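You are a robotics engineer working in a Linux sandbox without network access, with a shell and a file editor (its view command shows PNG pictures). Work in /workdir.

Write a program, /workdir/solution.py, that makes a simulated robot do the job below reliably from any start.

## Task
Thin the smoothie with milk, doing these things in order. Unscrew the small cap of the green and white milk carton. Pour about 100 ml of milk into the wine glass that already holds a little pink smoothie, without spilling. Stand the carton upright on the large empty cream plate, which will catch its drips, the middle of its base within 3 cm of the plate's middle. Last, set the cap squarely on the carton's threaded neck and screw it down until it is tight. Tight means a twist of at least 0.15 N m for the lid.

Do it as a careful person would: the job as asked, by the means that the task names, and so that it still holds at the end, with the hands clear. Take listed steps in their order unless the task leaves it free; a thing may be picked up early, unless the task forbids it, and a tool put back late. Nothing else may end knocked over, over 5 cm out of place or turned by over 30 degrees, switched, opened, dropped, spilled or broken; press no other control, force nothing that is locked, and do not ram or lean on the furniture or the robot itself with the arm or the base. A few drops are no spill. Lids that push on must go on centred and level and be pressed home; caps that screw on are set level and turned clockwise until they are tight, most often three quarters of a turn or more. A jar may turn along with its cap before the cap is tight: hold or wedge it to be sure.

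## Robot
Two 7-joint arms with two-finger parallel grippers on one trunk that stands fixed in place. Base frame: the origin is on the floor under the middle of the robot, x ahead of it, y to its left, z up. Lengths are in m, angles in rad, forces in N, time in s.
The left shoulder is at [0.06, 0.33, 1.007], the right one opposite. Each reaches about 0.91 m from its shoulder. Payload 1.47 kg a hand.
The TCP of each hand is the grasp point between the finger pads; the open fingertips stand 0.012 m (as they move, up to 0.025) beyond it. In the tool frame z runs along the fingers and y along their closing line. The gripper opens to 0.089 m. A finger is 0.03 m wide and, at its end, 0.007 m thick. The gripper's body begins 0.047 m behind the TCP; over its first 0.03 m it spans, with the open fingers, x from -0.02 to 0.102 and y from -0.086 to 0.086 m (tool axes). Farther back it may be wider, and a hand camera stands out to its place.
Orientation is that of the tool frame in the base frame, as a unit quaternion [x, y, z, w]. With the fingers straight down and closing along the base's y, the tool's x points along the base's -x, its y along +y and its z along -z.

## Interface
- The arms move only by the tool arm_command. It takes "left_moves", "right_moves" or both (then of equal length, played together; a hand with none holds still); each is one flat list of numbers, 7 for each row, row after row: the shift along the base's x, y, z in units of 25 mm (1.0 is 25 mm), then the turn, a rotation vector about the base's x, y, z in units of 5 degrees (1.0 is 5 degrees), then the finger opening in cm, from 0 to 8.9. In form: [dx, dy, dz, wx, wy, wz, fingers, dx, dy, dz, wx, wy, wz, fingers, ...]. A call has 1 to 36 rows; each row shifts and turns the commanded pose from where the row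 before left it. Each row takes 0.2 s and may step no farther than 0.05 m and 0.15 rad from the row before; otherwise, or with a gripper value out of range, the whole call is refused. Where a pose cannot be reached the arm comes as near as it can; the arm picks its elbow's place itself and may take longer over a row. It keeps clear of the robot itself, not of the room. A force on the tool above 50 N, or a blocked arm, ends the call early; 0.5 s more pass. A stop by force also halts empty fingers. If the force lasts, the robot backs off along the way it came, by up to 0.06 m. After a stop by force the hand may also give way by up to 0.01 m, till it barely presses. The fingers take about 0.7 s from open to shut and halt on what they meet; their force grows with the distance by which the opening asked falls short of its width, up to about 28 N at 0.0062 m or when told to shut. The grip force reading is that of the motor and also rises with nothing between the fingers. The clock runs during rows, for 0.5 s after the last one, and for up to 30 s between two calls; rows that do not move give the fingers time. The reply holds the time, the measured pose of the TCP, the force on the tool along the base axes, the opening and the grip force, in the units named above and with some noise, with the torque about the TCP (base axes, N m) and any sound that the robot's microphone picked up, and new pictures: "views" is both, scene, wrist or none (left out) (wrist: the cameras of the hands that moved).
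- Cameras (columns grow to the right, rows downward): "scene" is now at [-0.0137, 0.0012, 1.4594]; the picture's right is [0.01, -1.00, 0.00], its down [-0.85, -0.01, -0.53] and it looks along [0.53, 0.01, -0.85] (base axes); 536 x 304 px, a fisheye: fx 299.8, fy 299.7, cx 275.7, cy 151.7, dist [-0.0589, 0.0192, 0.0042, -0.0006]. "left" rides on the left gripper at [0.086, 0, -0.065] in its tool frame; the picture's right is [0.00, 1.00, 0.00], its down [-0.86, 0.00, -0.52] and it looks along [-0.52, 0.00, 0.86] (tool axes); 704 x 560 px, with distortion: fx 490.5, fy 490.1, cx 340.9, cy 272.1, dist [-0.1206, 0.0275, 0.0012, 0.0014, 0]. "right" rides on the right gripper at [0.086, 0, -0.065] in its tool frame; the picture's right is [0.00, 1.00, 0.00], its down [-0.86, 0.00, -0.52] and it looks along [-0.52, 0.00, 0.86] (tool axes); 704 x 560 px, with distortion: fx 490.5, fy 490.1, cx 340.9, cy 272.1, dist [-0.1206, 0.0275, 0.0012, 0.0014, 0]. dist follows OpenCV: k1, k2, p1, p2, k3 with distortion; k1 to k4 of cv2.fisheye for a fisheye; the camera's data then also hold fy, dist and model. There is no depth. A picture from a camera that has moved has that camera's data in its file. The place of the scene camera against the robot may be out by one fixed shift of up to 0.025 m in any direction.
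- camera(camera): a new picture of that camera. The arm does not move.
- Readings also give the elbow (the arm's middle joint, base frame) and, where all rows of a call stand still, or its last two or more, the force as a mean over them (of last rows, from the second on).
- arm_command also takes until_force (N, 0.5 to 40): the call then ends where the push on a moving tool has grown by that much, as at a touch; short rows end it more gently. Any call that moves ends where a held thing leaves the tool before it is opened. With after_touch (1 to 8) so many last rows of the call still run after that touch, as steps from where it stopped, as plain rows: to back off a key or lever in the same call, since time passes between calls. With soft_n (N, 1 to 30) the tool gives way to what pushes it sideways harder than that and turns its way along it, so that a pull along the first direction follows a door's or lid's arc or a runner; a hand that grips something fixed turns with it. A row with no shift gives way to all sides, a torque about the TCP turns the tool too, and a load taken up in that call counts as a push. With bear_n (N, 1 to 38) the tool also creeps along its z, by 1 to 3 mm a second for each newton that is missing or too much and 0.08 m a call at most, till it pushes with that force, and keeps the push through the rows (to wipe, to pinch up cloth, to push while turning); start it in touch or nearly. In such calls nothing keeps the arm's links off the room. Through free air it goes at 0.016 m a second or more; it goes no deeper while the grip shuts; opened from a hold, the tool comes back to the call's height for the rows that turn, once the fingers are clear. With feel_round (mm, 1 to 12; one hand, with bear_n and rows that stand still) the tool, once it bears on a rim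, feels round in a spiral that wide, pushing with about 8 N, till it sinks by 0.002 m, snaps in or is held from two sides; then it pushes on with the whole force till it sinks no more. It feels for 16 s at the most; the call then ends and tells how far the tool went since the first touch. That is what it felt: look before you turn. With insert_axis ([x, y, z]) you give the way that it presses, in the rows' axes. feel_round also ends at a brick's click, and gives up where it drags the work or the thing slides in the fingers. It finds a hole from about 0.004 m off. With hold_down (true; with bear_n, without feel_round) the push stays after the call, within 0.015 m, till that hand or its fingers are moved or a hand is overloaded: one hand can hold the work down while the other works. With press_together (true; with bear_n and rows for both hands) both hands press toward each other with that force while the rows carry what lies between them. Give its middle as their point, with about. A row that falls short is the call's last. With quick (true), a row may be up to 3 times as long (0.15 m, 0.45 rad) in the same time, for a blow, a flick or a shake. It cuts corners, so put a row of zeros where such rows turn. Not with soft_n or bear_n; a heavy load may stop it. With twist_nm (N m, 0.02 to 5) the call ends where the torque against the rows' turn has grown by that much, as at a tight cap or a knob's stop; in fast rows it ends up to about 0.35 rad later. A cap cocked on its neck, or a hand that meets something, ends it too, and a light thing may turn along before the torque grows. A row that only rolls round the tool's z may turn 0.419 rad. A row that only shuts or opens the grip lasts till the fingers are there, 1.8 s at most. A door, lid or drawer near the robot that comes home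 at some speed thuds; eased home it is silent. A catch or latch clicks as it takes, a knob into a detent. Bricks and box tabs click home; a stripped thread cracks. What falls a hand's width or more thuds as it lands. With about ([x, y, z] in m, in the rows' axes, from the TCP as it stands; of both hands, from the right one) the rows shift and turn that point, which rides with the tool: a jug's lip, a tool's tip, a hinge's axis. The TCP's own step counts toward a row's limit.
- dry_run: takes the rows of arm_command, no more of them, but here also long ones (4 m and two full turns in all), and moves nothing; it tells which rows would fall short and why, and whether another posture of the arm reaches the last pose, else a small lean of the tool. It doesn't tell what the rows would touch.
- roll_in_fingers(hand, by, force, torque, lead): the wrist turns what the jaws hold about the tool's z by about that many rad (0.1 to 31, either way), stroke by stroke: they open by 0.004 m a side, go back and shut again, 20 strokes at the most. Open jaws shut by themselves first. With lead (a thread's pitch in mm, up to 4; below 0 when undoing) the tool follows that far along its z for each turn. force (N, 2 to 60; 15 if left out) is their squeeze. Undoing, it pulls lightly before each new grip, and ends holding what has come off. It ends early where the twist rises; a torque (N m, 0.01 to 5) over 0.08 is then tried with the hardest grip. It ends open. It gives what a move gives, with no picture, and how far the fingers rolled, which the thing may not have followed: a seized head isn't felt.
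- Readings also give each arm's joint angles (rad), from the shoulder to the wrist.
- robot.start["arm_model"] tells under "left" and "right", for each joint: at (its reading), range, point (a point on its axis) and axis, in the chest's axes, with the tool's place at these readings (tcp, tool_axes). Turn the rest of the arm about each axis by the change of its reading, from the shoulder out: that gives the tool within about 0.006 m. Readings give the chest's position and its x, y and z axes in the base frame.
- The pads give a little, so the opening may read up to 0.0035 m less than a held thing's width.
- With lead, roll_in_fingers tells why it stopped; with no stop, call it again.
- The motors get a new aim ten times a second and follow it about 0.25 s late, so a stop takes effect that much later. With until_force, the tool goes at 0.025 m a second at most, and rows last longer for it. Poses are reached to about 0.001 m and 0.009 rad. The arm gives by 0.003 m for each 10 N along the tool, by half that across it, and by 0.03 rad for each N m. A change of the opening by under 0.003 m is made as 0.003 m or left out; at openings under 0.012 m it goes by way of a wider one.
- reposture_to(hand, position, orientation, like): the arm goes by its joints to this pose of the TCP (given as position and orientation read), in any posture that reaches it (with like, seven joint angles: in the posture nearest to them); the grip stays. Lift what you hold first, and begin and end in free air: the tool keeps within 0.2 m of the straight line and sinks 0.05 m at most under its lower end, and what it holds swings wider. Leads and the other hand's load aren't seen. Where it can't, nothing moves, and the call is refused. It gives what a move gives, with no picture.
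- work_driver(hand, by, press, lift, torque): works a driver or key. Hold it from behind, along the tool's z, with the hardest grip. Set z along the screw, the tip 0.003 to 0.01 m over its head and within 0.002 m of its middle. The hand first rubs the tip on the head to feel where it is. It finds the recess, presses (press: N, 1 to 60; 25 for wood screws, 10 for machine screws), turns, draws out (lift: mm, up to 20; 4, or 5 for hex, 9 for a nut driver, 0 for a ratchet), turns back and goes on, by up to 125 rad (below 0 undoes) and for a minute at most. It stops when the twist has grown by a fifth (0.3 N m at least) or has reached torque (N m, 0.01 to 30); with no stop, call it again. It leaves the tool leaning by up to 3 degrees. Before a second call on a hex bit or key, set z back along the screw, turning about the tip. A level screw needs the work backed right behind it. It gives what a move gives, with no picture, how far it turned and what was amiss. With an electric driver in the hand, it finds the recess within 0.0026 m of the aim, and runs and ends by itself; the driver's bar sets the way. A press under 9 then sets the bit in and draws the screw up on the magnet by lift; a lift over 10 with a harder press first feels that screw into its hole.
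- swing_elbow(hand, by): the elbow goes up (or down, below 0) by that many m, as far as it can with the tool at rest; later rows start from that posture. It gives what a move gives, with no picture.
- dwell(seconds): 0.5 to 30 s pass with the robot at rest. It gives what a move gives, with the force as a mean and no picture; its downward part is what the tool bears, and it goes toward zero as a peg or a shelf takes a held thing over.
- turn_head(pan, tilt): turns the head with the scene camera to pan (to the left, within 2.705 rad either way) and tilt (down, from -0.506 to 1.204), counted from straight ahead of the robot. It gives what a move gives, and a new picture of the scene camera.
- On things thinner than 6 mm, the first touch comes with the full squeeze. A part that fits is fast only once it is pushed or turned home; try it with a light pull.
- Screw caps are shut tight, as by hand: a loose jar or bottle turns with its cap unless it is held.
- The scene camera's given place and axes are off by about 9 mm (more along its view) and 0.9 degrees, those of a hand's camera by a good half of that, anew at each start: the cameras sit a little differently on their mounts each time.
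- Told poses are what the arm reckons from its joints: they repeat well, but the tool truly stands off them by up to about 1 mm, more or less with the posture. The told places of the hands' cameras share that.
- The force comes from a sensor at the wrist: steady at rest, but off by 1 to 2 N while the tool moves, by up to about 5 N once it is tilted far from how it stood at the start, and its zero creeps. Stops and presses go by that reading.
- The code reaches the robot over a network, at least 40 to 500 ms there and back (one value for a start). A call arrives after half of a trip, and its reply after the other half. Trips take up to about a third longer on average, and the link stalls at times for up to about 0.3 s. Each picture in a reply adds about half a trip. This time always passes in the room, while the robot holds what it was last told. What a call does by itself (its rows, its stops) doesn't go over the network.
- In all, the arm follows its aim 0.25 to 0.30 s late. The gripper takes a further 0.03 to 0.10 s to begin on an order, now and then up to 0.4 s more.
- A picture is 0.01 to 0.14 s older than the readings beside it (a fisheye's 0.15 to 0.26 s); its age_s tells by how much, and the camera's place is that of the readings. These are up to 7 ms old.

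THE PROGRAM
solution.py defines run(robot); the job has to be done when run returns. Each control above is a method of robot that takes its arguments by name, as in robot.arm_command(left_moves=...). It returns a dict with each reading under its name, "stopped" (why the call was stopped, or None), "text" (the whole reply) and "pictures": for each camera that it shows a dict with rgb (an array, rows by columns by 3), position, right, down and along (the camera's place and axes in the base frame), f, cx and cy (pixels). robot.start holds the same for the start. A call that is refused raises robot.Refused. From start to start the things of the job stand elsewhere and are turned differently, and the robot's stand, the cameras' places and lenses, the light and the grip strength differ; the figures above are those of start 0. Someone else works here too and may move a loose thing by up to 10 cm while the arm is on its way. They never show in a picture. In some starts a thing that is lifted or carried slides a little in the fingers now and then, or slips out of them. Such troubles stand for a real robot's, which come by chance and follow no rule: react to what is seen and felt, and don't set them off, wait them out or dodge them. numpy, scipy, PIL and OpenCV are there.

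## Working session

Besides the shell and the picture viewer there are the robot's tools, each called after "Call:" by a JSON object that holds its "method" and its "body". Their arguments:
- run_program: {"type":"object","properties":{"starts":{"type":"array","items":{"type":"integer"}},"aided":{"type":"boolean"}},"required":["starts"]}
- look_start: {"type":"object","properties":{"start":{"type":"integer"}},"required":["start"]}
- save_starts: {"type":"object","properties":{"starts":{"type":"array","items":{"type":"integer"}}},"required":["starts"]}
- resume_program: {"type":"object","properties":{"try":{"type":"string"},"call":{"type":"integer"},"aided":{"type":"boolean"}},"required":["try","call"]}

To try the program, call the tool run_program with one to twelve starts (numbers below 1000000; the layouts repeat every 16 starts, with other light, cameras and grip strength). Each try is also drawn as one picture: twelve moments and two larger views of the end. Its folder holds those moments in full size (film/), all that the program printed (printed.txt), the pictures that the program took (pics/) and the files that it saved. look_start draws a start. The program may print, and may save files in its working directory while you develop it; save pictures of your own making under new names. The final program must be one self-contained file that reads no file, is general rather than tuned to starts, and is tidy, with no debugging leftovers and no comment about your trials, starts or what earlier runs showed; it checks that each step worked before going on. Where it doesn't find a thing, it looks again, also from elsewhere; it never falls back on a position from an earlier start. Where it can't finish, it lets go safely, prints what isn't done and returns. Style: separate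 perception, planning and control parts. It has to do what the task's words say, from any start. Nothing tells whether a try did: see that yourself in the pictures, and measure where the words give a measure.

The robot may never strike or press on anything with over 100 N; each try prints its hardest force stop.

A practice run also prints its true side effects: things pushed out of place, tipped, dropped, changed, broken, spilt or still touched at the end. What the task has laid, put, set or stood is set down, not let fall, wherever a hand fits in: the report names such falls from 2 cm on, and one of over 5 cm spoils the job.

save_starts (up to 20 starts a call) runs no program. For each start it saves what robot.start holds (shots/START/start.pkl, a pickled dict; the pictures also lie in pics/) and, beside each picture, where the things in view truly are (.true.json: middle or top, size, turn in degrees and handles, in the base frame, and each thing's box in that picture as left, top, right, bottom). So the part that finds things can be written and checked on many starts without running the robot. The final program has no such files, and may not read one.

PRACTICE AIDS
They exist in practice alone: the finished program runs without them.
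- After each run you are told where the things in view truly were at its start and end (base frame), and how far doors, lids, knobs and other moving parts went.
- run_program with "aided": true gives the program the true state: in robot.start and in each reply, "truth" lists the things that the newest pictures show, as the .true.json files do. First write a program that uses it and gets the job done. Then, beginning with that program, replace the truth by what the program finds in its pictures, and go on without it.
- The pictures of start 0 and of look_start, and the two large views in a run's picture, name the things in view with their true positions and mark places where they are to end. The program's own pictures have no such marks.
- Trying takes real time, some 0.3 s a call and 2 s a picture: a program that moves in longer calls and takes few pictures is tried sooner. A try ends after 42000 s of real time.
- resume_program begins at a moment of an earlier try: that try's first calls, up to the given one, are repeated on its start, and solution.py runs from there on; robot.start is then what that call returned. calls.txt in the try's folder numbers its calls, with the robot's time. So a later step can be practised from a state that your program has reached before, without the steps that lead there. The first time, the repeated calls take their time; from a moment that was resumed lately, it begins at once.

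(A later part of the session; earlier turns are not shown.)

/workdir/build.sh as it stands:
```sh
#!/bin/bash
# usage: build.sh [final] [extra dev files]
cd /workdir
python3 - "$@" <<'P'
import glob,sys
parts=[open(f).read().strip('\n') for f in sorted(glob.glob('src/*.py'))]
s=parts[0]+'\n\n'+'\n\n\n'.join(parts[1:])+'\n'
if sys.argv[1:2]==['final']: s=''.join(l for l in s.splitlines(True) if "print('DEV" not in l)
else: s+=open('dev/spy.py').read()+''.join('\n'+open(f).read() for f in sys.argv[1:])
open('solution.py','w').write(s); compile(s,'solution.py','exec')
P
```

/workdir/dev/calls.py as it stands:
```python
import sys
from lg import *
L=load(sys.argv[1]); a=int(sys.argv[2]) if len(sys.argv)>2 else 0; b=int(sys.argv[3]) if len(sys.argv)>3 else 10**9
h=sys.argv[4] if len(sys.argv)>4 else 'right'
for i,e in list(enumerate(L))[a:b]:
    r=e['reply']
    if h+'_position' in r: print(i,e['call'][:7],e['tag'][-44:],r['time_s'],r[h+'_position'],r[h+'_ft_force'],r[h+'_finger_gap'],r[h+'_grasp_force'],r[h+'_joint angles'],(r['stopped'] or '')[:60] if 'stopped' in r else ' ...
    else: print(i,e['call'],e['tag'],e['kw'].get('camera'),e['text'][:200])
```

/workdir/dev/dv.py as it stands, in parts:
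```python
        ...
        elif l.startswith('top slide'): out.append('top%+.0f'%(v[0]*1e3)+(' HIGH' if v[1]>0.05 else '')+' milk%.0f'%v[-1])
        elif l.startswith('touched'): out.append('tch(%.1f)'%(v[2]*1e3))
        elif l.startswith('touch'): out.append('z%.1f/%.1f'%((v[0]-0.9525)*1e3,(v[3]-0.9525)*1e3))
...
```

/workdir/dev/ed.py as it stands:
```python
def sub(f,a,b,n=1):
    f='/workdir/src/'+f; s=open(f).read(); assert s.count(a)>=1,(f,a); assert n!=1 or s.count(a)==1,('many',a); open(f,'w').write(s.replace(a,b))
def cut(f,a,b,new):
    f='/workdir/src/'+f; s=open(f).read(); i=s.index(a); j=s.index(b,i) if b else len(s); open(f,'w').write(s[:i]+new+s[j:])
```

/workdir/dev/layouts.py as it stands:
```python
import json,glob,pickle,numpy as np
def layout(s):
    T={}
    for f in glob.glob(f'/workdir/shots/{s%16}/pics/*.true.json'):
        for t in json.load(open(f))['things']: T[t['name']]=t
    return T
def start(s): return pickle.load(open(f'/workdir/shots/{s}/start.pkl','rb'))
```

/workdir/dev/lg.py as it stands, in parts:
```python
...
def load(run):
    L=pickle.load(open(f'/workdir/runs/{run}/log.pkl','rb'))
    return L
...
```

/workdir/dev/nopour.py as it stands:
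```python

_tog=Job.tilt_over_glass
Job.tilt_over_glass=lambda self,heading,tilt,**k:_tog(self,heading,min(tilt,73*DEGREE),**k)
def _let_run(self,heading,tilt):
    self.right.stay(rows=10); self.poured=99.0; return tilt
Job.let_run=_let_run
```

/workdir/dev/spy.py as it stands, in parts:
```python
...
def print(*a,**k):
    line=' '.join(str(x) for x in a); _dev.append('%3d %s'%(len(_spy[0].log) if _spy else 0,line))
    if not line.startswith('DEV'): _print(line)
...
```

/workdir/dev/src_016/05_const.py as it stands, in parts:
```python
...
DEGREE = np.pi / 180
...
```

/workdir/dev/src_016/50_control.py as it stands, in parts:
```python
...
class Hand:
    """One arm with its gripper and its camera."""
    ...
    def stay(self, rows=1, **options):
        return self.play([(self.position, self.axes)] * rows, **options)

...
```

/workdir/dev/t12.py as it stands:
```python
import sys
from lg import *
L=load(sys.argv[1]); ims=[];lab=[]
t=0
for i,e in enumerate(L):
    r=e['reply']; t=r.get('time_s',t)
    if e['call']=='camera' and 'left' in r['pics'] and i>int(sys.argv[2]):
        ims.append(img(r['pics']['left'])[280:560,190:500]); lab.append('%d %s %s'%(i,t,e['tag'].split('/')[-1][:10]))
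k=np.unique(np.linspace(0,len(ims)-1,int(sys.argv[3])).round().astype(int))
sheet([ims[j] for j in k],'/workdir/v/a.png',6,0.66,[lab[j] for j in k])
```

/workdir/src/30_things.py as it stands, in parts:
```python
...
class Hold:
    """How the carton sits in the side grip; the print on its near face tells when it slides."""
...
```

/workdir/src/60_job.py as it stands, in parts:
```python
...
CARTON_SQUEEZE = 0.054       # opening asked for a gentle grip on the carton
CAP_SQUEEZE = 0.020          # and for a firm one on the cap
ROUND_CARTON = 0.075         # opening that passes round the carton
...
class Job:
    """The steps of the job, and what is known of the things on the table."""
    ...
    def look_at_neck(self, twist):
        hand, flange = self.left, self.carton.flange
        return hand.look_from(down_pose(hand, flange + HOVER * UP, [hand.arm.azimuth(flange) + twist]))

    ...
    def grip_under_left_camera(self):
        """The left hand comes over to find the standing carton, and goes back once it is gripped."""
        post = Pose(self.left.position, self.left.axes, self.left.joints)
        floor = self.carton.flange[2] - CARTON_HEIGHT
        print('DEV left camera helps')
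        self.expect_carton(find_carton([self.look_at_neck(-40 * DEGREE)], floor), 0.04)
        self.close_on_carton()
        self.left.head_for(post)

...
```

```bash
cd /workdir/dev; sed -i 's/^Hold.follow=.*/Hold.follow=lambda self,v:True/' mock.py; python3 mock.py $(seq 0 15) 2>&1 | grep -v "DEV" | cut -c1-170
cat > inject3.py <<'E'
# practice only: slips and a blind tracker
def _slip(hand,gap):
    keep=hand.asked_gap; hand.asked_gap=gap; hand.stay(); hand.asked_gap=keep; hand.stay()
_mode=[None]; _count={}; _blind=[0]
def _once(key,n=1):
    _count[key]=_count.get(key,0)+1; return _count[key]==n
_survey=Job.survey
def _s(self):
    _survey(self); P=self.plate; _mode[0]=MODES.get(min(MODES,key=lambda k:np.hypot(k[0]-P[0],k[1]-P[1])+np.hypot(k[2]-self.pool[0],k[3]-self.pool[1]))); print('MODE',_mode[0])
Job.survey=_s
MODES={(0.42,0.20,0.58,-0.14):'lift',(0.53,0.34,0.71,-0.01):'stage blind',(0.50,0.06,0.77,-0.08):'plate blind',(0.46,0.35,0.81,0.04):'stage',
       (0.48,0.09,0.77,0.20):'lift blind',(0.43,0.22,0.76,0.18):'plate',(0.49,0.26,0.65,0.06):'lift blind',(0.51,0.06,0.76,-0.07):'lift',
       (0.49,0.01,0.78,0.06):'blind',(0.47,0.24,0.66,0.09):'lift',(0.52,0.18,0.79,0.14):'lift blind',(0.51,0.27,0.81,0.10):'stage blind'}
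_go=Hand.go
def _g(self,p,*a,**k):
    m=_mode[0] or ''; who=_sys._getframe(1).f_code.co_name
    _go(self,p,*a,**k)
    if 'lift' in m and who=='lift_carton' and _once('lift'): _slip(self,0.064)
Hand.go=_g
_carry=Job.carry
def _c(self,place,lift,heading=None):
    _carry(self,place,lift,heading); who=_sys._getframe(1).f_code.co_name
    if who=='stand_on_plate' and ('stage' in _mode[0] or 'plate' in _mode[0] and heading is not None) and _once('carry'): _slip(self.right,0.064)
Job.carry=_c
_slide=Hold.slide_in
def _sl(self,view):
    if 'blind' in _mode[0] and _sys._getframe(3).f_code.co_name=='locate_in_hand': return None
    return _slide(self,view)
Hold.slide_in=_sl
E
cd ..; ./build.sh dev/nopour.py dev/inject3.py
```

```text
0 t 257 calls 89 pics 48 margins 0.15 0.40 near 0.12 cpu 1 
1 t 257 calls 90 pics 49 margins 0.15 0.38 near 0.05 cpu 1 
   NEAR finish/release_carton right 0.11 (np.int64(0), np.int64(10)) [0.416 0.418 1.206] [0.42  0.329 0.959]
2 t 252 calls 89 pics 48 margins 0.15 0.38 near 0.12 cpu 1 
3 t 253 calls 89 pics 48 margins 0.15 0.34 near 0.07 cpu 1 
   NEAR finish/release_carton right 0.11 (np.int64(0), np.int64(11)) [0.385 0.279 1.206] [0.384 0.19  0.993]
4 t 254 calls 90 pics 49 margins 0.15 0.39 near 0.12 cpu 1 
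5 t 247 calls 87 pics 47 margins 0.15 0.38 near 0.12 cpu 1 
6 t 252 calls 88 pics 48 margins 0.15 0.39 near 0.12 cpu 1 
7 t 255 calls 89 pics 48 margins 0.15 0.39 near 0.12 cpu 1 
8 t 252 calls 88 pics 47 margins 0.15 0.38 near 0.12 cpu 1 
9 t 251 calls 88 pics 48 margins 0.15 0.38 near 0.03 cpu 1 
   NEAR finish/release_carton right 0.10 (np.int64(0), np.int64(10)) [0.435 0.315 1.206] [0.431 0.226 0.959]
10 t 256 calls 90 pics 48 margins 0.15 0.38 near 0.12 cpu 1 
11 t 253 calls 89 pics 48 margins 0.15 0.38 near 0.12 cpu 1 
12 t 250 calls 88 pics 47 margins 0.15 0.38 near 0.12 cpu 1 
13 t 253 calls 88 pics 47 margins 0.15 0.37 near 0.12 cpu 1 
14 t 249 calls 87 pics 47 margins 0.15 0.34 near 0.12 cpu 1 
15 t 254 calls 88 pics 47 margins 0.15 0.35 near 0.12 cpu 1 
```

Call:
{"method": "run_program", "body": {"starts": [57,33,19,45,36,37,40,42,43,47,38,39]}}

```text
start 57: the program ran to its end; ended at 268 s after 119 calls; force stops 0; side effects: none; picture: runs/017_start57/film.png
truly, at the start (base frame, m): long life milk carton middle [0.45, -0.225, 0.861], turned 50.0 degrees; wine glass middle [0.656, 0.091, 0.86], turned -152.0 degrees; side plate middle [0.472, 0.24, 0.77], turned -98.0 degrees; lid middle [0.45, -0.225, 0.961], turned 50.0 degrees
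truly, at the end (base frame, m): long life milk carton middle [0.471, 0.242, 0.868], turned 19.0 degrees; wine glass middle [0.656, 0.091, 0.86], turned -152.0 degrees; side plate middle [0.472, 0.24, 0.77], turned -98.0 degrees; lid middle [0.471, 0.242, 0.967], turned 96.0 degrees; sponge middle [0.655, 0.325, 0.776]; paper straw middle [0.745, 0.385, 0.868], turned 145.0 degrees; paper straw middle [0.772, 0.336, 0.868], turned -84.0 degrees; paper straw middle [0.752, 0.391, 0.868], turned 134.0 degrees; paper straw middle [0.785, 0.34, 0.868], turned -50.0 degrees; paper straw middle [0.792, 0.346, 0.868], turned -37.0 degrees; paper straw middle [0.797, 0.353, 0.868], turned -26.0 degrees; glass of straws middle [0.769, 0.366, 0.835], turned -90.0 degrees; paper straw middle [0.8, 0.362, 0.868], turned -14.0 degrees; paper straw middle [0.792, 0.387, 0.868], turned 48.0 degrees; paper straw middle [0.798, 0.376, 0.868], turned 15.0 degrees
MODE lift
The carton slid in the fingers; it is gripped anew.
Done: about 99 ml poured, the carton stands on the plate, and its cap is tight.

start 33: the program ran to its end; ended at 294 s after 121 calls; force stops 0; side effects: none; picture: runs/017_start33/film.png
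truly, at the start (base frame, m): long life milk carton middle [0.518, -0.283, 0.861], turned 137.0 degrees; wine glass middle [0.813, 0.037, 0.86], turned 27.0 degrees; side plate middle [0.459, 0.347, 0.77], turned 8.0 degrees; lid middle [0.518, -0.283, 0.961], turned 137.0 degrees
truly, at the end (base frame, m): long life milk carton middle [0.459, 0.346, 0.868], turned -156.0 degrees; wine glass middle [0.813, 0.037, 0.86], turned 27.0 degrees; side plate middle [0.459, 0.347, 0.77], turned 8.0 degrees; lid middle [0.459, 0.346, 0.967], turned -80.0 degrees; sponge middle [0.655, 0.325, 0.776]; paper straw middle [0.745, 0.385, 0.868], turned 145.0 degrees; paper straw middle [0.752, 0.391, 0.868], turned 134.0 degrees; paper straw middle [0.772, 0.336, 0.868], turned -84.0 degrees; paper straw middle [0.785, 0.34, 0.868], turned -50.0 degrees; paper straw middle [0.792, 0.346, 0.868], turned -37.0 degrees; glass of straws middle [0.769, 0.366, 0.835], turned -90.0 degrees; paper straw middle [0.792, 0.387, 0.868], turned 48.0 degrees; paper straw middle [0.797, 0.353, 0.868], turned -26.0 degrees; paper straw middle [0.8, 0.362, 0.868], turned -14.0 degrees; paper straw middle [0.798, 0.376, 0.868], turned 15.0 degrees
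MODE stage
The carton slid in the fingers; it is gripped anew.
Done: about 99 ml poured, the carton stands on the plate, and its cap is tight.

start 19: the program ran to its end; ended at 260 s after 118 calls; force stops 0; side effects: none; picture: runs/017_start19/film.png
truly, at the start (base frame, m): long life milk carton middle [0.48, -0.292, 0.861], turned 31.0 degrees; wine glass middle [0.584, -0.141, 0.86], turned -75.0 degrees; side plate middle [0.424, 0.205, 0.77], turned -77.0 degrees; lid middle [0.48, -0.292, 0.961], turned 31.0 degrees
truly, at the end (base frame, m): long life milk carton middle [0.423, 0.203, 0.868], turned 20.0 degrees; wine glass middle [0.584, -0.141, 0.86], turned -75.0 degrees; side plate middle [0.424, 0.205, 0.77], turned -77.0 degrees; lid middle [0.423, 0.203, 0.967], turned 79.0 degrees; sponge middle [0.605, 0.275, 0.776]; paper straw middle [0.695, 0.335, 0.868], turned 145.0 degrees; paper straw middle [0.722, 0.286, 0.868], turned -84.0 degrees; paper straw middle [0.702, 0.341, 0.868], turned 134.0 degrees; paper straw middle [0.735, 0.29, 0.868], turned -50.0 degrees; paper straw middle [0.742, 0.296, 0.868], turned -37.0 degrees; paper straw middle [0.747, 0.303, 0.868], turned -26.0 degrees; glass of straws middle [0.719, 0.316, 0.835], turned -90.0 degrees; paper straw middle [0.75, 0.312, 0.868], turned -14.0 degrees; paper straw middle [0.742, 0.337, 0.868], turned 48.0 degrees; paper straw middle [0.748, 0.326, 0.868], turned 15.0 degrees
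MODE lift
The carton slid in the fingers; it is gripped anew.
Done: about 99 ml poured, the carton stands on the plate, and its cap is tight.

start 45: the program ran to its end; ended at 289 s after 117 calls; force stops 0; side effects: none; picture: runs/017_start45/film.png
truly, at the start (base frame, m): long life milk carton middle [0.554, -0.149, 0.861], turned 82.0 degrees; wine glass middle [0.755, -0.072, 0.86], turned -116.0 degrees; side plate middle [0.508, 0.057, 0.77], turned 144.0 degrees; lid middle [0.554, -0.149, 0.961], turned 82.0 degrees
truly, at the end (base frame, m): long life milk carton middle [0.51, 0.055, 0.868], turned -174.0 degrees; wine glass middle [0.755, -0.072, 0.86], turned -116.0 degrees; side plate middle [0.508, 0.057, 0.77], turned 144.0 degrees; lid middle [0.51, 0.055, 0.967], turned -111.0 degrees; sponge middle [0.655, 0.275, 0.776]; paper straw middle [0.772, 0.286, 0.868], turned -84.0 degrees; paper straw middle [0.745, 0.335, 0.868], turned 145.0 degrees; paper straw middle [0.785, 0.29, 0.868], turned -50.0 degrees
MODE lift
The carton slid in the fingers; it is gripped anew.
Done: about 99 ml poured, the carton stands on the plate, and its cap is tight.

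start 36: the program ran to its end; ended at 326 s after 131 calls; force stops 0; side effects: none; picture: runs/017_start36/film.png
truly, at the start (base frame, m): long life milk carton middle [0.585, -0.069, 0.861], turned 151.0 degrees; wine glass middle [0.71, -0.006, 0.86], turned -135.0 degrees; side plate middle [0.528, 0.343, 0.77], turned 88.0 degrees; lid middle [0.585, -0.069, 0.961], turned 151.0 degrees
truly, at the end (base frame, m): long life milk carton middle [0.527, 0.342, 0.868], turned -161.0 degrees; wine glass middle [0.71, -0.006, 0.86], turned -135.0 degrees; side plate middle [0.528, 0.343, 0.77], turned 88.0 degrees; lid middle [0.527, 0.342, 0.967], turned -71.0 degrees; sponge middle [0.705, 0.325, 0.776]; paper straw middle [0.795, 0.385, 0.868], turned 145.0 degrees; paper straw middle [0.802, 0.391, 0.868], turned 134.0 degrees; paper straw middle [0.822, 0.336, 0.868], turned -84.0 degrees; paper straw middle [0.835, 0.339, 0.868], turned -50.0 degrees; paper straw middle [0.842, 0.346, 0.868], turned -37.0 degrees; paper straw middle [0.842, 0.387, 0.868], turned 48.0 degrees; glass of straws middle [0.819, 0.366, 0.835], turned -90.0 degrees; paper straw middle [0.847, 0.353, 0.868], turned -26.0 degrees; paper straw middle [0.85, 0.362, 0.868], turned -14.0 degrees; paper straw middle [0.848, 0.376, 0.868], turned 15.0 degrees
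MODE stage blind
The carton slid in the fingers; it is gripped anew.
Done: about 99 ml poured, the carton stands on the plate, and its cap is tight.

start 37: the program ran to its end; ended at 312 s after 127 calls; force stops 0; side effects: none; picture: runs/017_start37/film.png
truly, at the start (base frame, m): long life milk carton middle [0.433, -0.31, 0.861], turned 81.0 degrees; wine glass middle [0.771, -0.079, 0.86], turned -161.0 degrees; side plate middle [0.499, 0.056, 0.77], turned -49.0 degrees; lid middle [0.433, -0.31, 0.961], turned 81.0 degrees
truly, at the end (base frame, m): long life milk carton middle [0.503, 0.054, 0.868], turned -173.0 degrees; wine glass middle [0.771, -0.079, 0.86], turned -161.0 degrees; side plate middle [0.499, 0.056, 0.77], turned -49.0 degrees; lid middle [0.503, 0.054, 0.967], turned -107.0 degrees; sponge middle [0.605, 0.275, 0.776]; paper straw middle [0.722, 0.286, 0.868], turned -84.0 degrees; paper straw middle [0.735, 0.29, 0.868], turned -50.0 degrees; paper straw middle [0.695, 0.335, 0.868], turned 145.0 degrees; paper straw middle [0.742, 0.296, 0.868], turned -37.0 degrees; paper straw middle [0.702, 0.341, 0.868], turned 134.0 degrees; paper straw middle [0.747, 0.303, 0.868], turned -26.0 degrees; shot glass of chia seeds middle [0.678, -0.208, 0.798], turned -90.0 degrees; paper straw middle [0.75, 0.312, 0.868], turned -14.0 degrees; glass of straws middle [0.719, 0.316, 0.835], turned -90.0 degrees; shot glass of sesame seeds middle [0.741, -0.163, 0.798], turned -90.0 degrees; paper straw middle [0.748, 0.326, 0.868], turned 15.0 degrees
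MODE plate blind
The carton slid in the fingers; it is gripped anew.
Done: about 99 ml poured, the carton stands on the plate, and its cap is tight.

start 40: the program ran to its end; ended at 324 s after 127 calls; force stops 0; side effects: none; picture: runs/017_start40/film.png
truly, at the start (base frame, m): long life milk carton middle [0.411, -0.163, 0.861], turned 128.0 degrees; wine glass middle [0.77, 0.199, 0.86], turned -86.0 degrees; side plate middle [0.481, 0.088, 0.77], turned 90.0 degrees; lid middle [0.411, -0.163, 0.961], turned 128.0 degrees
truly, at the end (base frame, m): long life milk carton middle [0.48, 0.086, 0.868], turned -171.0 degrees; wine glass middle [0.77, 0.199, 0.86], turned -86.0 degrees; side plate middle [0.481, 0.088, 0.77], turned 90.0 degrees; lid middle [0.48, 0.086, 0.967], turned -111.0 degrees; sponge middle [0.655, 0.325, 0.776]
MODE lift blind
The carton slid in the fingers; it is gripped anew.
Done: about 99 ml poured, the carton stands on the plate, and its cap is tight.

start 42: the program ran to its end; ended at 260 s after 109 calls; force stops 0; side effects: none; picture: runs/017_start42/film.png
truly, at the start (base frame, m): long life milk carton middle [0.551, -0.115, 0.861], turned 148.0 degrees; wine glass middle [0.762, 0.178, 0.86], turned -61.0 degrees; side plate middle [0.428, 0.224, 0.77], turned -168.0 degrees; lid middle [0.551, -0.115, 0.961], turned 148.0 degrees
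truly, at the end (base frame, m): long life milk carton middle [0.431, 0.224, 0.868], turned -160.0 degrees; wine glass middle [0.762, 0.178, 0.86], turned -61.0 degrees; side plate middle [0.428, 0.224, 0.77], turned -168.0 degrees; lid middle [0.431, 0.224, 0.967], turned -98.0 degrees; sponge middle [0.605, 0.325, 0.776]; paper straw middle [0.695, 0.385, 0.868], turned 145.0 degrees; paper straw middle [0.722, 0.336, 0.868], turned -84.0 degrees; paper straw middle [0.702, 0.391, 0.868], turned 134.0 degrees; paper straw middle [0.735, 0.34, 0.868], turned -50.0 degrees; paper straw middle [0.742, 0.346, 0.868], turned -37.0 degrees; paper straw middle [0.747, 0.353, 0.868], turned -26.0 degrees; glass of straws middle [0.719, 0.366, 0.835], turned -90.0 degrees; paper straw middle [0.75, 0.362, 0.868], turned -14.0 degrees; paper straw middle [0.742, 0.387, 0.868], turned 48.0 degrees; paper straw middle [0.748, 0.376, 0.868], turned 15.0 degrees
MODE plate
Done: about 99 ml poured, the carton stands on the plate, and its cap is tight.

start 43: the program ran to its end; ended at 335 s after 142 calls; force stops 0; side effects: none; picture: runs/017_start43/film.png
truly, at the start (base frame, m): long life milk carton middle [0.526, 0.074, 0.861], turned -56.0 degrees; wine glass middle [0.648, 0.056, 0.86], turned -8.0 degrees; side plate middle [0.488, 0.257, 0.77], turned -100.0 degrees; lid middle [0.526, 0.074, 0.961], turned -56.0 degrees
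truly, at the end (base frame, m): long life milk carton middle [0.49, 0.256, 0.868], turned 19.0 degrees; wine glass middle [0.648, 0.056, 0.86], turned -8.0 degrees; side plate middle [0.488, 0.257, 0.77], turned -100.0 degrees
MODE lift blind
The carton slid in the fingers; it is gripped anew.
Trying again: the left hand did not get to its place (stopped in row 20 (left hand): the held thing left the tool; the commanded pose is now the measured one).
Trying again: the cap is not in the hand.
Trying again: the cap is not seen on the neck.
Trying again: the cap is not seen on the neck.
Stopped: the cap is not seen on the neck. Not done: screw the cap down, check the carton with the hands clear.

start 47: the program ran to its end; ended at 294 s after 111 calls; force stops 0; side effects: none; picture: runs/017_start47/film.png
truly, at the start (base frame, m): long life milk carton middle [0.568, -0.404, 0.861], turned 84.0 degrees; wine glass middle [0.784, 0.063, 0.86], turned 169.0 degrees; side plate middle [0.487, 0.013, 0.77], turned 114.0 degrees; lid middle [0.568, -0.404, 0.961], turned 84.0 degrees
truly, at the end (base frame, m): long life milk carton middle [0.492, 0.014, 0.868], turned -178.0 degrees; wine glass middle [0.784, 0.063, 0.86], turned 169.0 degrees; side plate middle [0.487, 0.013, 0.77], turned 114.0 degrees; lid middle [0.492, 0.014, 0.967], turned -111.0 degrees; sponge middle [0.655, 0.275, 0.776]; shot glass of chia seeds middle [0.728, -0.208, 0.798], turned -90.0 degrees
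truly, parts that move: blender speed dial turns from 0 (shut) to 90 (open) degrees: 0 at the start, 0 to 0 on the way, 0 at the end
MODE blind
Done: about 99 ml poured, the carton stands on the plate, and its cap is tight.

start 38: the program ran to its end; ended at 300 s after 128 calls; force stops 0; side effects: none; picture: runs/017_start38/film.png
truly, at the start (base frame, m): long life milk carton middle [0.603, -0.206, 0.861], turned 178.0 degrees; wine glass middle [0.793, 0.138, 0.86], turned 0.0 degrees; side plate middle [0.52, 0.177, 0.77], turned 116.0 degrees; lid middle [0.603, -0.206, 0.961], turned 178.0 degrees
truly, at the end (base frame, m): long life milk carton middle [0.521, 0.174, 0.868], turned -168.0 degrees; wine glass middle [0.793, 0.138, 0.86], turned 0.0 degrees; side plate middle [0.52, 0.177, 0.77], turned 116.0 degrees; lid middle [0.521, 0.174, 0.967], turned -99.0 degrees; sponge middle [0.705, 0.275, 0.776]; paper straw middle [0.795, 0.335, 0.868], turned 145.0 degrees; paper straw middle [0.822, 0.286, 0.868], turned -84.0 degrees; paper straw middle [0.802, 0.341, 0.868], turned 134.0 degrees; paper straw middle [0.835, 0.289, 0.868], turned -50.0 degrees; paper straw middle [0.842, 0.296, 0.868], turned -37.0 degrees; paper straw middle [0.847, 0.303, 0.868], turned -26.0 degrees; glass of straws middle [0.819, 0.316, 0.835], turned -90.0 degrees; paper straw middle [0.85, 0.312, 0.868], turned -14.0 degrees; paper straw middle [0.842, 0.337, 0.868], turned 48.0 degrees; paper straw middle [0.848, 0.326, 0.868], turned 15.0 degrees
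MODE lift blind
The carton slid in the fingers; it is gripped anew.
Done: about 99 ml poured, the carton stands on the plate, and its cap is tight.

start 39: the program ran to its end; ended at 318 s after 128 calls; force stops 0; side effects: none; picture: runs/017_start39/film.png
truly, at the start (base frame, m): long life milk carton middle [0.481, -0.241, 0.861], turned -74.0 degrees; wine glass middle [0.811, 0.104, 0.86], turned -124.0 degrees; side plate middle [0.508, 0.267, 0.77], turned 166.0 degrees; lid middle [0.481, -0.241, 0.961], turned -74.0 degrees
truly, at the end (base frame, m): long life milk carton middle [0.507, 0.268, 0.868], turned 17.0 degrees; wine glass middle [0.811, 0.104, 0.86], turned -124.0 degrees; side plate middle [0.508, 0.267, 0.77], turned 166.0 degrees; lid middle [0.507, 0.268, 0.967], turned 92.0 degrees; sponge middle [0.705, 0.375, 0.776]; paper straw middle [0.795, 0.435, 0.868], turned 145.0 degrees; paper straw middle [0.823, 0.386, 0.868], turned -84.0 degrees; paper straw middle [0.802, 0.441, 0.868], turned 134.0 degrees; paper straw middle [0.835, 0.389, 0.868], turned -50.0 degrees; paper straw middle [0.842, 0.396, 0.868], turned -37.0 degrees
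MODE stage blind
The carton slid in the fingers; it is gripped anew.
Done: about 99 ml poured, the carton stands on the plate, and its cap is tight.
```

```bash
cd /workdir/dev; python3 dv.py 017 | sed 's/@[0-9]*:grip \[\([^]]*\)\][^ ]* [^@d]*/grip(\1) /g' | cut -c1-260; python3 calls.py 017_start43 44 125 left | grep -v camera | awk '{print $1,$3,$4,$5,$6,$7,$11,$12,$19}' | grep -E "watch|look_at|under|lift_left" ; python3 t12.py 017_start43 46 18
```

```text
19 @2:MODE lift top+1 milk371 grip( 0.1028 -0.0023  0.0134) @55:hold(-60, 0, 0)LOST @55:The carton slid in the fingers; it is gripped anew. down-0 @61:hold(2, 4, 2) @63:hold(0, 2, 0) down7 @96:hold(1, 2, 2) @98:hold(0, 1, 0) tch(4.0) seat(-0.5,1.4,-0.2) lift2.
33 @2:MODE stage top+0 milk401 grip( 0.1025 -0.0007  0.0217) @79:hold(-60, 0, 0)LOST @79:The carton slid in the fingers; it is gripped anew. down-1 @85:hold(1, -1, 1) down6 tch(3.7) seat(3.1,-2.9,-0.3) lift2.6
36 @2:MODE stage blind top+25 milk312 grip(0.1033 0.0012 0.0138) @56:hold(-6, -1, 1) @79:hold(-60, 0, 0)LOST @79:The carton slid in the fingers; it is gripped anew. down7 @85:left camera helps grip(0.1031 0.0005 0.0131) @94:hold(0, 0, 0) @96:hold(-4, -1, 2) do
37 @2:MODE plate blind top+6 milk351 grip(0.1028 0.0019 0.0137) @54:hold(-18, 1, 0) @54:The carton slid in the fingers; it is gripped anew. down0 @60:hold(-60, 0, 0)LOST @60:left camera helps grip(0.1025 0.0018 0.0138) @69:hold(0, 0, 0) @95:hold(-60, 0, 0)LOST
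38 @2:MODE lift blind top-0 milk391 grip( 0.1023 -0.0006  0.0144) @55:hold(-60, 0, 0)LOST @55:The carton slid in the fingers; it is gripped anew. down0 @61:left camera helps grip( 0.1031 -0.0006  0.0135) @70:hold(0, 0, 0) down6 @101:hold(-60, 0, 0)LOST @101:le
39 @2:MODE stage blind top+1 milk292 grip( 0.1029 -0.      0.0133) @79:hold(-60, 0, 0)LOST @79:The carton slid in the fingers; it is gripped anew. down-0 @85:left camera helps grip( 0.1035 -0.0006  0.0135) @94:hold(0, 0, 0) down6 @101:hold(-60, 0, 0)LOST @101:
40 @2:MODE lift blind top+0 milk361 grip( 0.1029 -0.0004  0.0135) @56:hold(-60, 0, 0)LOST @56:The carton slid in the fingers; it is gripped anew. down-0 @62:left camera helps grip( 0.1029 -0.0002  0.0138) @71:hold(0, 0, 0) down7 @100:hold(-60, 0, 0)LOST @100:l
42 @2:MODE plate top+1 milk332 grip(0.1024 0.0023 0.0127) @82:hold(-53, 3, 1) down6 @87:hold(1, -2, 1) @89:hold(-1, -2, 0) tch(4.1) seat(-2.6,0.1,-0.1) lift2.7
43 @2:MODE lift blind top+0 milk351 grip( 0.103  -0.0004  0.0138) @56:hold(-60, 0, 0)LOST @56:The carton slid in the fingers; it is gripped anew. down-1 @62:left camera helps @63:Trying again: the left hand did not get to its place (stopped in row 2 @65:left c
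45 @2:MODE lift top+1 milk302 grip(0.1025 0.0007 0.0139) @56:hold(-60, 0, 0)LOST @56:The carton slid in the fingers; it is gripped anew. down-0 @62:hold(1, 2, 1) @64:hold(-1, 2, 0) down6 @95:hold(0, 0, 1) tch(-0.3) seat(-1.5,1.3,-0.9) lift2.9
47 @2:MODE blind top+4 milk252 grip( 0.1033 -0.0002  0.0142) d 0.016 @58:hold(-6, -1, 0) @60:hold(-9, -1, 1) @69:hold(-13, -2, 1) down18 @83:hold(-60, 0, 0)LOST @83:left camera helps grip( 0.1033 -0.0005  0.0135) 
57 @2:MODE lift top+1 milk262 grip(0.1024 0.0005 0.0208) @55:hold(-60, 0, 0)LOST @55:The carton slid in the fingers; it is gripped anew. down1 @61:hold(1, 0, 1) down7 tch(-0.6) seat(0.4,0.1,-0.9) lift3.1
49 open_carton/unscrew/lift_left_hand 143.9 [0.4757, -0.1079, 1.037] 0.0272 16.9 2.894]
50 pour/watch_glass 146.8 [0.5662, 0.1833, 1.0779] 0.0272 17.1 2.126]
72 pour/watch_glass 186.9 [0.5768, 0.1819, 1.0782] 0.0196 0.0 2.053]
92 stand_on_plate/watch_plate 223.9 [0.5762, 0.1811, 1.1202] 0.0196 0.0 2.115]
93 stand_on_plate/watch_plate 226.5 [0.4207, 0.3833, 1.1626] 0.0196 0.0 2.161]
114 screw_on/seat_cap/look_at_neck 272.4 [0.4913, 0.2559, 1.0434] 0.0196 0.0 -0.412]
116 screw_on/seat_cap/look_at_neck 278.6 [0.4909, 0.2565, 1.0442] 0.0196 0.0 1.84]
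120 take_cap_back/cap_lift/look_at_neck 286.8 [0.4906, 0.2563, 1.0433] 0.0445 0.1 -0.431]
122 take_cap_back/cap_lift/look_at_neck 291.9 [0.492, 0.2562, 1.0434] 0.0445 0.1 1.115]
```

View /workdir/v/a.png

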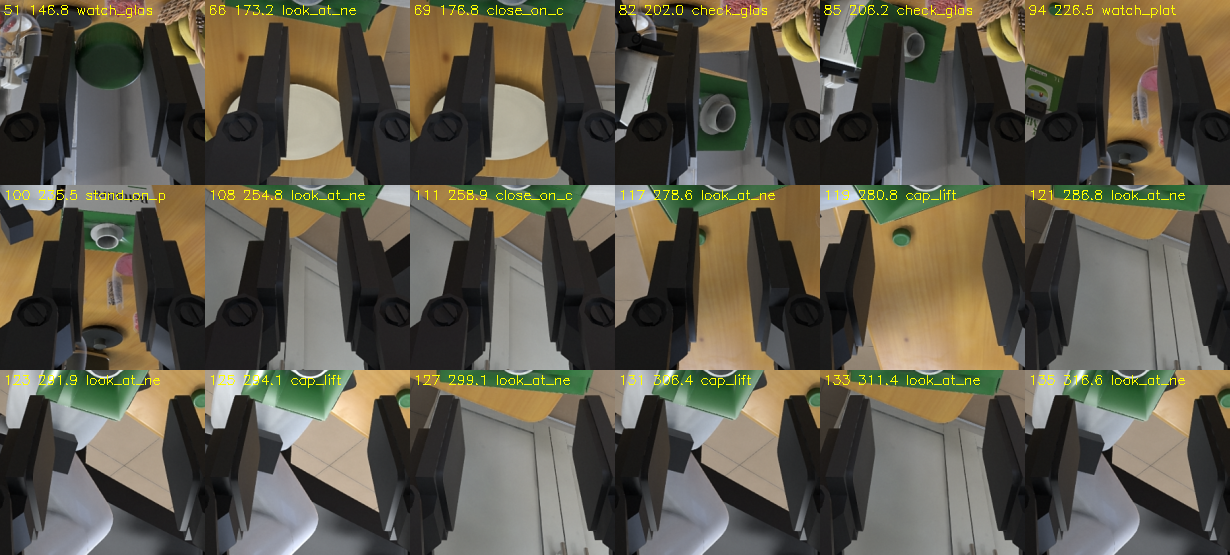

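```bash
cd /workdir/dev; python3 - <<'E'
from lg import *
L=load('017_start43')
for i in (46,47,48,49,50,62,63):
    e=L[i]; r=e['reply']
    print(i,e['call'],e['tag'],r.get('time_s'),r.get('left_position'),r.get('left_orientation'),r.get('left_ft_force'),r.get('left_finger_gap'),r.get('left_grasp_force'),r.get('left_joint angles'),r.get('right_position'),r.get('stopped'),[ (k,v) for k,v in r.items() if 'sound' in k or 'heard' in k])
print(L[62]['text'][-400:]); print(len(L[62]['kw']['left_moves'])//7)
import glob,os
print('grip forces on cap:',sorted(round([e['reply']['left_grasp_force'] for e in load(os.path.basename(d)) if e['tag'].endswith('unscrew/lift_left_hand')][0]) for d in glob.glob('/workdir/runs/01[67]_start*')))
E
python3 dv.py 017 36 47 43 | cut -c1-900
```

```text
46 arm_command open_carton/unscrew 110.1 [0.4763, -0.1083, 0.9822] [-0.645, 0.764, -0.002, -0.002] [-1.2, -1.1, 2.0] 0.0272 19.7 [1.117, 0.49, -0.415, 1.381, 0.202, 1.309, -1.047] [0.4635, -0.1063, 0.8488] None []
47 roll_in_fingers open_carton/unscrew 140.4 [0.4761, -0.1079, 0.9911] [0.417, 0.909, 0.002, -0.002] [-0.4, -0.2, -0.4] 0.0272 28.1 [1.33, 0.569, -0.744, 1.337, 0.379, 1.382, 2.876] [0.4633, -0.1064, 0.8487] it has come off its thread and is still held []
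48 arm_command open_carton/unscrew 142.4 [0.4758, -0.108, 1.0209] [0.417, 0.909, 0.001, -0.002] [-0.4, -0.3, -0.5] 0.0272 17.5 [1.306, 0.567, -0.742, 1.248, 0.372, 1.468, 2.887] [0.4634, -0.1064, 0.8487] None []
49 arm_command open_carton/unscrew/lift_left_hand 143.9 [0.4757, -0.1079, 1.037] [0.417, 0.909, 0.001, -0.002] [-0.2, -0.2, -0.4] 0.0272 16.9 [1.29, 0.569, -0.738, 1.194, 0.37, 1.515, 2.894] [0.4633, -0.1064, 0.8487] None []
50 arm_command pour/watch_glass 146.8 [0.5662, 0.1833, 1.0779] [0.473, 0.835, -0.139, 0.244] [0.0, 0.1, 0.1] 0.0272 17.1 [1.114, -0.201, -0.909, 2.021, 0.337, 0.883, 2.126] [0.4633, -0.1063, 0.8487] None []
62 arm_command pour/lift_carton/grip_again/grip_under_left_camera/look_at_neck 168.0 [0.5062, -0.0126, 1.0497] [0.98, -0.184, 0.063, 0.048] [-0.2, -0.4, -0.2] 0.0196 0.1 [1.311, 0.209, -0.749, 1.648, 0.195, 1.19, 0.154] [0.4632, -0.1065, 0.849] stopped in row 20 (left hand): the held thing left the tool; the commanded pose is now the measured one [('heard', 'thud')]
63 arm_command rest_carton/grip_again 169.3 [0.5063, -0.0125, 1.0497] [0.98, -0.183, 0.063, 0.048] [0.0, -0.4, -0.1] 0.0196 0.0 [1.311, 0.209, -0.749, 1.648, 0.195, 1.19, 0.155] [0.4632, -0.1063, 0.849] None []
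0.799, 0.991, 2.611, -2.337, 2.058, 2.702]
right_elbow: [0.293, -0.3021, 1.191]
left joints allow a turn about the tool's z of: [3.142, -3.316]
chest position: [0.0, -0.0002, 1.0069]
chest axes: [[1.0, 0.0, 0.0], [0.0, 1.0, 0.0001], [0.0, -0.0001, 1.0]]
head pan, tilt: [0.094, 1.166]
heard: thud
stopped in row 20 (left hand): the held thing left the tool; the commanded pose is now the measured one
30
grip forces on cap: [17, 17, 17, 17, 17, 17, 18, 18, 18, 26, 28, 28, 28, 28, 28, 28, 28, 28, 28, 28, 28, 28, 28, 28]
36 @2:MODE stage blind top+25 milk312 @40:grip [0.1033 0.0012 0.0138] [ 0.006   0.0003  0.0033  0.0031  0.0019 - z0.3/0.2 @56:hold(-6, -1, 1) @79:hold(-60, 0, 0)LOST @79:The carton slid in the fingers; it is gripped anew. down7 @85:left camera helps @91:grip [0.1031 0.0005 0.0131] [ 0.006   0.0003  0.0033  0.0031  0.0019 - @94:hold(0, 0, 0) @96:hold(-4, -1, 2) down6 @104:hold(-60, 0, 0)LOST @104:left camera helps @110:grip [0.1028 0.     0.0133] [ 0.006   0.0003  0.0033  0.0031  0.0019 - tch(3.0) seat(0.9,5.0,-1.0) lift3.5
43 @2:MODE lift blind top+0 milk351 @40:grip [ 0.103  -0.0004  0.0138] [ 0.003   0.0047  0.0007 -0.0019 -0.000 z-0.3/-0.7 @56:hold(-60, 0, 0)LOST @56:The carton slid in the fingers; it is gripped anew. down-1 @62:left camera helps @63:Trying again: the left hand did not get to its place (stopped in row 2 @65:left camera helps @71:grip [ 0.1024 -0.0009  0.0128] [ 0.003   0.0047  0.0007 -0.0019 -0.000 @76:hold(0, 0, 0) @80:hold(-3, 0, 0) @99:hold(-7, -2, 3) down4 @107:hold(-60, 0, 0)LOST @107:left camera helps @113:grip [ 0.1029 -0.      0.0143] [ 0.003   0.0047  0.0007 -0.0019 -0.000 @118:Trying again: the cap is not in the hand. @124:Trying again: the cap is not seen on the neck. @130:Trying again: the cap is not seen on the neck. @136:Stopped: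 the cap is not seen on the neck. Not done: screw the cap down
47 @2:MODE blind top+4 milk252 @40:grip [ 0.1033 -0.0002  0.0142] [ 0.0028 -0.001  -0.0048  0.0076  0.002 z-0.3/-0.3 glass moved 0.016 @58:hold(-6, -1, 0) @60:hold(-9, -1, 1) @69:hold(-13, -2, 1) down18 @83:hold(-60, 0, 0)LOST @83:left camera helps @89:grip [ 0.1033 -0.0005  0.0135] [ 0.0028 -0.001  -0.0048  0.0076  0.002 tch(-5.4) seat(0.9,0.2,-5.3) lift2.6
```

```bash
cd /workdir/dev; cat > t16.py <<'E'
from lg import *
import glob,os,re,collections
R=collections.defaultdict(list)
for d in sorted(glob.glob('/workdir/runs/01[0-37]_start*')+glob.glob('/workdir/runs/016_start*')):
    L=load(os.path.basename(d)); s=int(d.split('start')[-1])
    g=lambda t,k:[e['reply'][k] for e in L if e['tag'].endswith(t) and k in e['reply']]
    U=[e['reply'] for e in L if 'open_carton/unscrew' in e['tag'] and 'left_grasp_force' in e['reply']]
    if len(U)<5: continue
    txt=open(d+'/dev.txt').read(); m=re.search(r'DEV seated \[([^\]]*)\]',txt); top=re.search(r'top slide (\S+)',txt)
    R[s].append('%s[%.0f %.0f %.0f g%.1f]c%.0f seat%s top%.0f'%(d.split('/')[-1][1:3],U[2]['left_grasp_force'],U[3]['left_grasp_force'],U[4]['left_grasp_force'],U[4]['left_finger_gap']*1e3,g('squeeze_carton','right_grasp_force')[-1],'%.0f'%(float(m.group(1).split()[2])*1e3) if m else '-',float(top.group(1))*1e3))
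for s in sorted(R): print(s,' | '.join(R[s]))
E
python3 t16.py
```

```text
0 10[28 28 28 g26.8]c17 seat-5 top1
1 12[27 28 27 g27.1]c17 seat2 top1
2 10[28 28 28 g27.2]c17 seat-3 top0
3 10[22 28 28 g27.1]c17 seat-1 top1 | 12[22 28 27 g27.1]c16 seat-2 top0
4 12[22 28 28 g27.3]c15 seat-3 top1
5 12[22 28 28 g27.4]c16 seat-0 top1
6 10[17 28 18 g27.2]c14 seat-0 top1
7 10[17 28 17 g27.3]c14 seat-0 top-0
8 12[19 28 18 g27.3]c16 seat-2 top1
10 12[27 28 28 g27.2]c16 seat-0 top0
11 12[22 28 28 g27.2]c16 seat4 top0
12 10[22 28 28 g27.1]c16 seat-2 top1
13 12[16 28 17 g27.1]c14 seat- top0
16 11[27 28 27 g27.2]c18 seat0 top0
17 10[19 28 18 g27.2]c14 seat-0 top0
18 11[19 27 18 g27.2]c14 seat-1 top1
19 11[26 26 26 g27.2]c15 seat0 top1 | 17[25 26 26 g27.2]c15 seat-0 top1
20 10[27 28 28 g27.2]c21 seat-1 top1
21 11[17 28 17 g27.2]c14 seat-0 top0
22 11[18 27 16 g27.2]c13 seat-1 top1 | 12[19 27 17 g27.2]c14 seat-0 top-0
23 11[18 28 18 g27.2]c14 seat-1 top1 | 12[19 28 17 g27.2]c14 seat-1 top1
24 11[27 28 28 g27.3]c17 seat-0 top0
25 10[22 28 28 g27.4]c16 seat-3 top0
26 11[27 28 28 g27.3]c17 seat-0 top0
27 10[27 28 28 g27.3]c17 seat-0 top0
28 11[18 28 18 g27.2]c14 seat1 top0
30 11[25 28 28 g26.9]c17 seat-6 top1
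31 11[18 28 18 g27.3]c14 seat-1 top0 | 12[19 28 18 g27.3]c14 seat0 top0
32 13[22 28 28 g27.3]c16 seat-0 top0 | 16[22 28 28 g27.3]c16 seat0 top-0
33 13[27 28 28 g27.2]c16 seat-1 top0 | 16[27 28 28 g27.2]c16 seat-1 top0 | 17[27 28 28 g27.2]c17 seat-0 top0
34 13[27 28 28 g27.1]c16 seat0 top4 | 16[27 28 28 g27.1]c17 seat-0 top0
35 13[19 28 17 g27.2]c14 seat-2 top0
36 13[16 28 17 g27.2]c14 seat-1 top1 | 16[19 28 17 g27.2]c14 seat-0 top1 | 17[16 28 17 g27.2]c14 seat-1 top25
37 13[27 28 28 g27.1]c17 seat- top1 | 16[27 28 28 g27.1]c17 seat-1 top26 | 17[28 28 27 g27.1]c18 seat-6 top6
38 13[22 28 27 g27.4]c17 seat-1 top0 | 17[22 28 28 g27.4]c16 seat-0 top-0
39 13[22 28 28 g27.3]c14 seat-1 top1 | 16[22 28 28 g27.3]c14 seat-1 top1 | 17[22 28 28 g27.3]c14 seat-0 top1
40 13[19 28 17 g27.1]c14 seat-0 top0 | 17[20 28 17 g27.1]c14 seat-0 top0
41 11[22 28 28 g27.2]c14 seat-0 top0 | 12[22 28 28 g27.2]c16 seat1 top1
42 16[16 28 17 g27.2]c14 seat-1 top0 | 17[17 28 17 g27.2]c14 seat-0 top1
43 16[19 28 18 g27.2]c14 seat-0 top1 | 17[20 28 18 g27.2]c14 seat- top0
44 16[27 28 28 g27.1]c17 seat-1 top1
45 13[27 28 27 g27.3]c15 seat-0 top0 | 16[27 28 28 g27.3]c16 seat0 top0 | 17[27 28 28 g27.3]c18 seat-1 top1
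46 13[22 28 28 g27.2]c16 seat-0 top0
47 13[28 28 28 g27.2]c17 seat-1 top6 | 16[28 28 28 g27.2]c16 seat-0 top1 | 17[28 28 28 g26.8]c16 seat-5 top4
57 16[19 28 17 g27.2]c14 seat- top6 | 17[20 28 18 g27.2]c14 seat-1 top1
```

```bash
cd /workdir/dev; python3 calls.py 017_start47 68 84 | cut -c1-150; sed -n 8,22p ../runs/017_start47/dev.txt | cut -c1-120; python3 calls.py 017_start36 5 14 | cut -c1-140
```

```text
68 camera stand_on_plate/back_to_spot/follow_carton right 
69 arm_com stand_on_plate/back_to_spot/_c/carry 171.4 [0.463, -0.1523, 0.9209] [2.0, 3.4, -3.3] 0.0588 15.4 [-0.475, 0.539, 1.389, 2.737, -2.152, 1.88
70 arm_com stand_on_plate/watch_plate 172.8 [0.4631, -0.1522, 0.9211] [2.0, 3.4, -3.2] 0.0588 15.5 [-0.476, 0.539, 1.391, 2.735, -2.152, 1.883, 2.632]
71 arm_com stand_on_plate/watch_plate 175.2 [0.4631, -0.1522, 0.9211] [1.9, 3.2, -2.7] 0.0588 15.9 [-0.476, 0.539, 1.391, 2.735, -2.152, 1.883, 2.632]
72 camera stand_on_plate/watch_plate left 
73 dry_run stand_on_plate/heading_at None every row is in reach
74 camera stand_on_plate/follow_carton right 
75 arm_com stand_on_plate/_c/carry 179.3 [0.4742, 0.0134, 0.9221] [1.2, 3.1, -2.6] 0.0588 15.8 [-0.124, 0.674, 1.189, 2.489, -2.416, 1.768, 2.468] 
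76 camera stand_on_plate left 
77 camera stand_on_plate/set_down/follow_carton right 
78 arm_com stand_on_plate/set_down 184.1 [0.4746, 0.0125, 0.8805] [1.9, 3.0, -2.5] 0.0588 15.3 [-0.012, 0.771, 1.051, 2.464, -2.478, 1.836, 2.515] sto
79 arm_com stand_on_plate/set_down 185.7 [0.4736, 0.013, 0.8804] [1.7, 3.1, -2.4] 0.0588 15.8 [-0.009, 0.771, 1.051, 2.464, -2.477, 1.838, 2.515] stop
80 arm_com stand_on_plate/set_down 186.9 [0.4741, 0.0136, 0.8807] [1.6, 3.5, 0.8] 0.0744 0.0 [-0.007, 0.773, 1.049, 2.461, -2.477, 1.838, 2.515] 
81 arm_com stand_on_plate/grip_again 188.7 [0.4717, 0.0127, 0.8552] [1.9, 2.8, 1.2] 0.0744 0.1 [0.07, 0.843, 0.96, 2.44, -2.522, 1.904, 2.552] 
82 camera stand_on_plate/grip_again/locate_in_hand/follow_carton right 
83 arm_com ip_again/grip_under_left_camera/look_at_neck 194.8 [0.4718, 0.0126, 0.8555] [1.9, 2.8, 0.9] 0.0744 0.1 [0.068, 0.841, 0.962, 2.442, -2.522,
 58 DEV hold [-0.0061 -0.0001 -0.0008] 0.007 
 60 DEV hold [-0.0086 -0.0001 -0.0011] 0.013 
 63 DEV hold [-0.0086 -0.0001 -0.001 ] 0.013 
 69 DEV hold [-0.0126 -0.0001 -0.0016] 0.018 
 73 DEV plate [0.4865 0.0134 0.7771] moved 0.008
 74 DEV to plate: lift 0.06 slant 3.0
 75 DEV hold [-0.0127 -0.0002 -0.0015] 0.018 
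 78 DEV hold [-0.0127 -0.0002 -0.0015] 0.017 
 80 DEV set down [0.4859 0.0142 0.7785]
 83 DEV hold [-0.06  0.    0.  ] 0.000 LOST
 83 DEV left camera helps
 89 DEV grip [ 0.1033 -0.0005  0.0135] [ 0.0028 -0.001  -0.0048  0.0076  0.0021 -0.0048]
 98 DEV touched [ 0.0004 -0.     -0.0054]
 99 DEV seated [ 0.0009  0.0002 -0.0053] [-0.4, -1.9, 6.1]
106 DEV lift 0.002612253073392856 True
5 arm_com take_carton/move_to_spot 11.9 [0.5817, -0.0736, 0.9347] [-0.2, 0.2, 0.2] 0.0887 0.1 [0.641, 0.403, -0.223, 1.614, 0.101, 1.131, -2
6 arm_com take_carton/move_to_spot/squeeze_carton 13.3 [0.5819, -0.0732, 0.9357] [0.2, 1.1, 1.9] 0.0592 14.2 [0.641, 0.403, -0.223, 1.614, 0
7 arm_com take_carton/move_to_spot 15.7 [0.5817, -0.0734, 0.9699] [-0.6, 0.0, -3.3] 0.0588 13.3 [0.634, 0.382, -0.22, 1.543, 0.091, 1.223, -
8 arm_com take_carton/move_to_spot 18.0 [0.48, -0.1091, 0.9701] [-0.6, 0.0, -3.2] 0.0588 13.4 [0.644, 0.017, -0.164, 2.011, 0.01, 1.115, -2.
9 arm_com take_carton/move_to_spot 19.9 [0.4802, -0.1092, 0.9592] [-0.2, 0.2, -2.2] 0.0588 13.3 [0.642, 0.026, -0.162, 2.033, 0.012, 1.084, 
10 arm_com take_carton/move_to_spot 21.7 [0.4803, -0.1091, 0.9592] [-0.3, -0.3, -2.1] 0.0588 13.8 [0.642, 0.026, -0.162, 2.032, 0.01, 1.084,
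11 arm_com take_carton/move_to_spot 22.9 [0.4804, -0.109, 0.9593] [0.1, 0.1, 0.1] 0.0884 0.1 [0.641, 0.028, -0.162, 2.032, 0.012, 1.084, -2.
12 arm_com take_carton/grip_from_side/calibrate 24.6 [0.4804, -0.1093, 1.0378] [-0.5, 0.1, 0.0] 0.0884 0.1 [0.634, -0.016, -0.152, 1.854, 0.
13 arm_com take_carton/grip_from_side/calibrate 32.6 [0.4803, -0.109, 1.0377] [-0.1, 0.0, 0.3] 0.0884 0.0 [0.531, -0.021, -0.047, 1.862, -0.
```

```bash
cd /workdir/dev; python3 - <<'E'
from ed import *
f='60_job.py'
sub(f,'CAP_SQUEEZE = 0.020 ','CAP_SQUEEZE = 0.013 ')
sub(f,'self.look_at_neck(-40 * DEGREE)','self.look_at_neck(95 * DEGREE)')
s=open('dv.py').read()
s=s.replace("        elif l.startswith('touched')","        elif l.startswith('grip'): out+=['grip%.0f'%(v[2]*1e3)]*(v[2]>0.016)\n        elif l.startswith('touched')")
open('dv.py','w').write(s)
E
cd ..; ./build.sh
```

```text
(no output)
```

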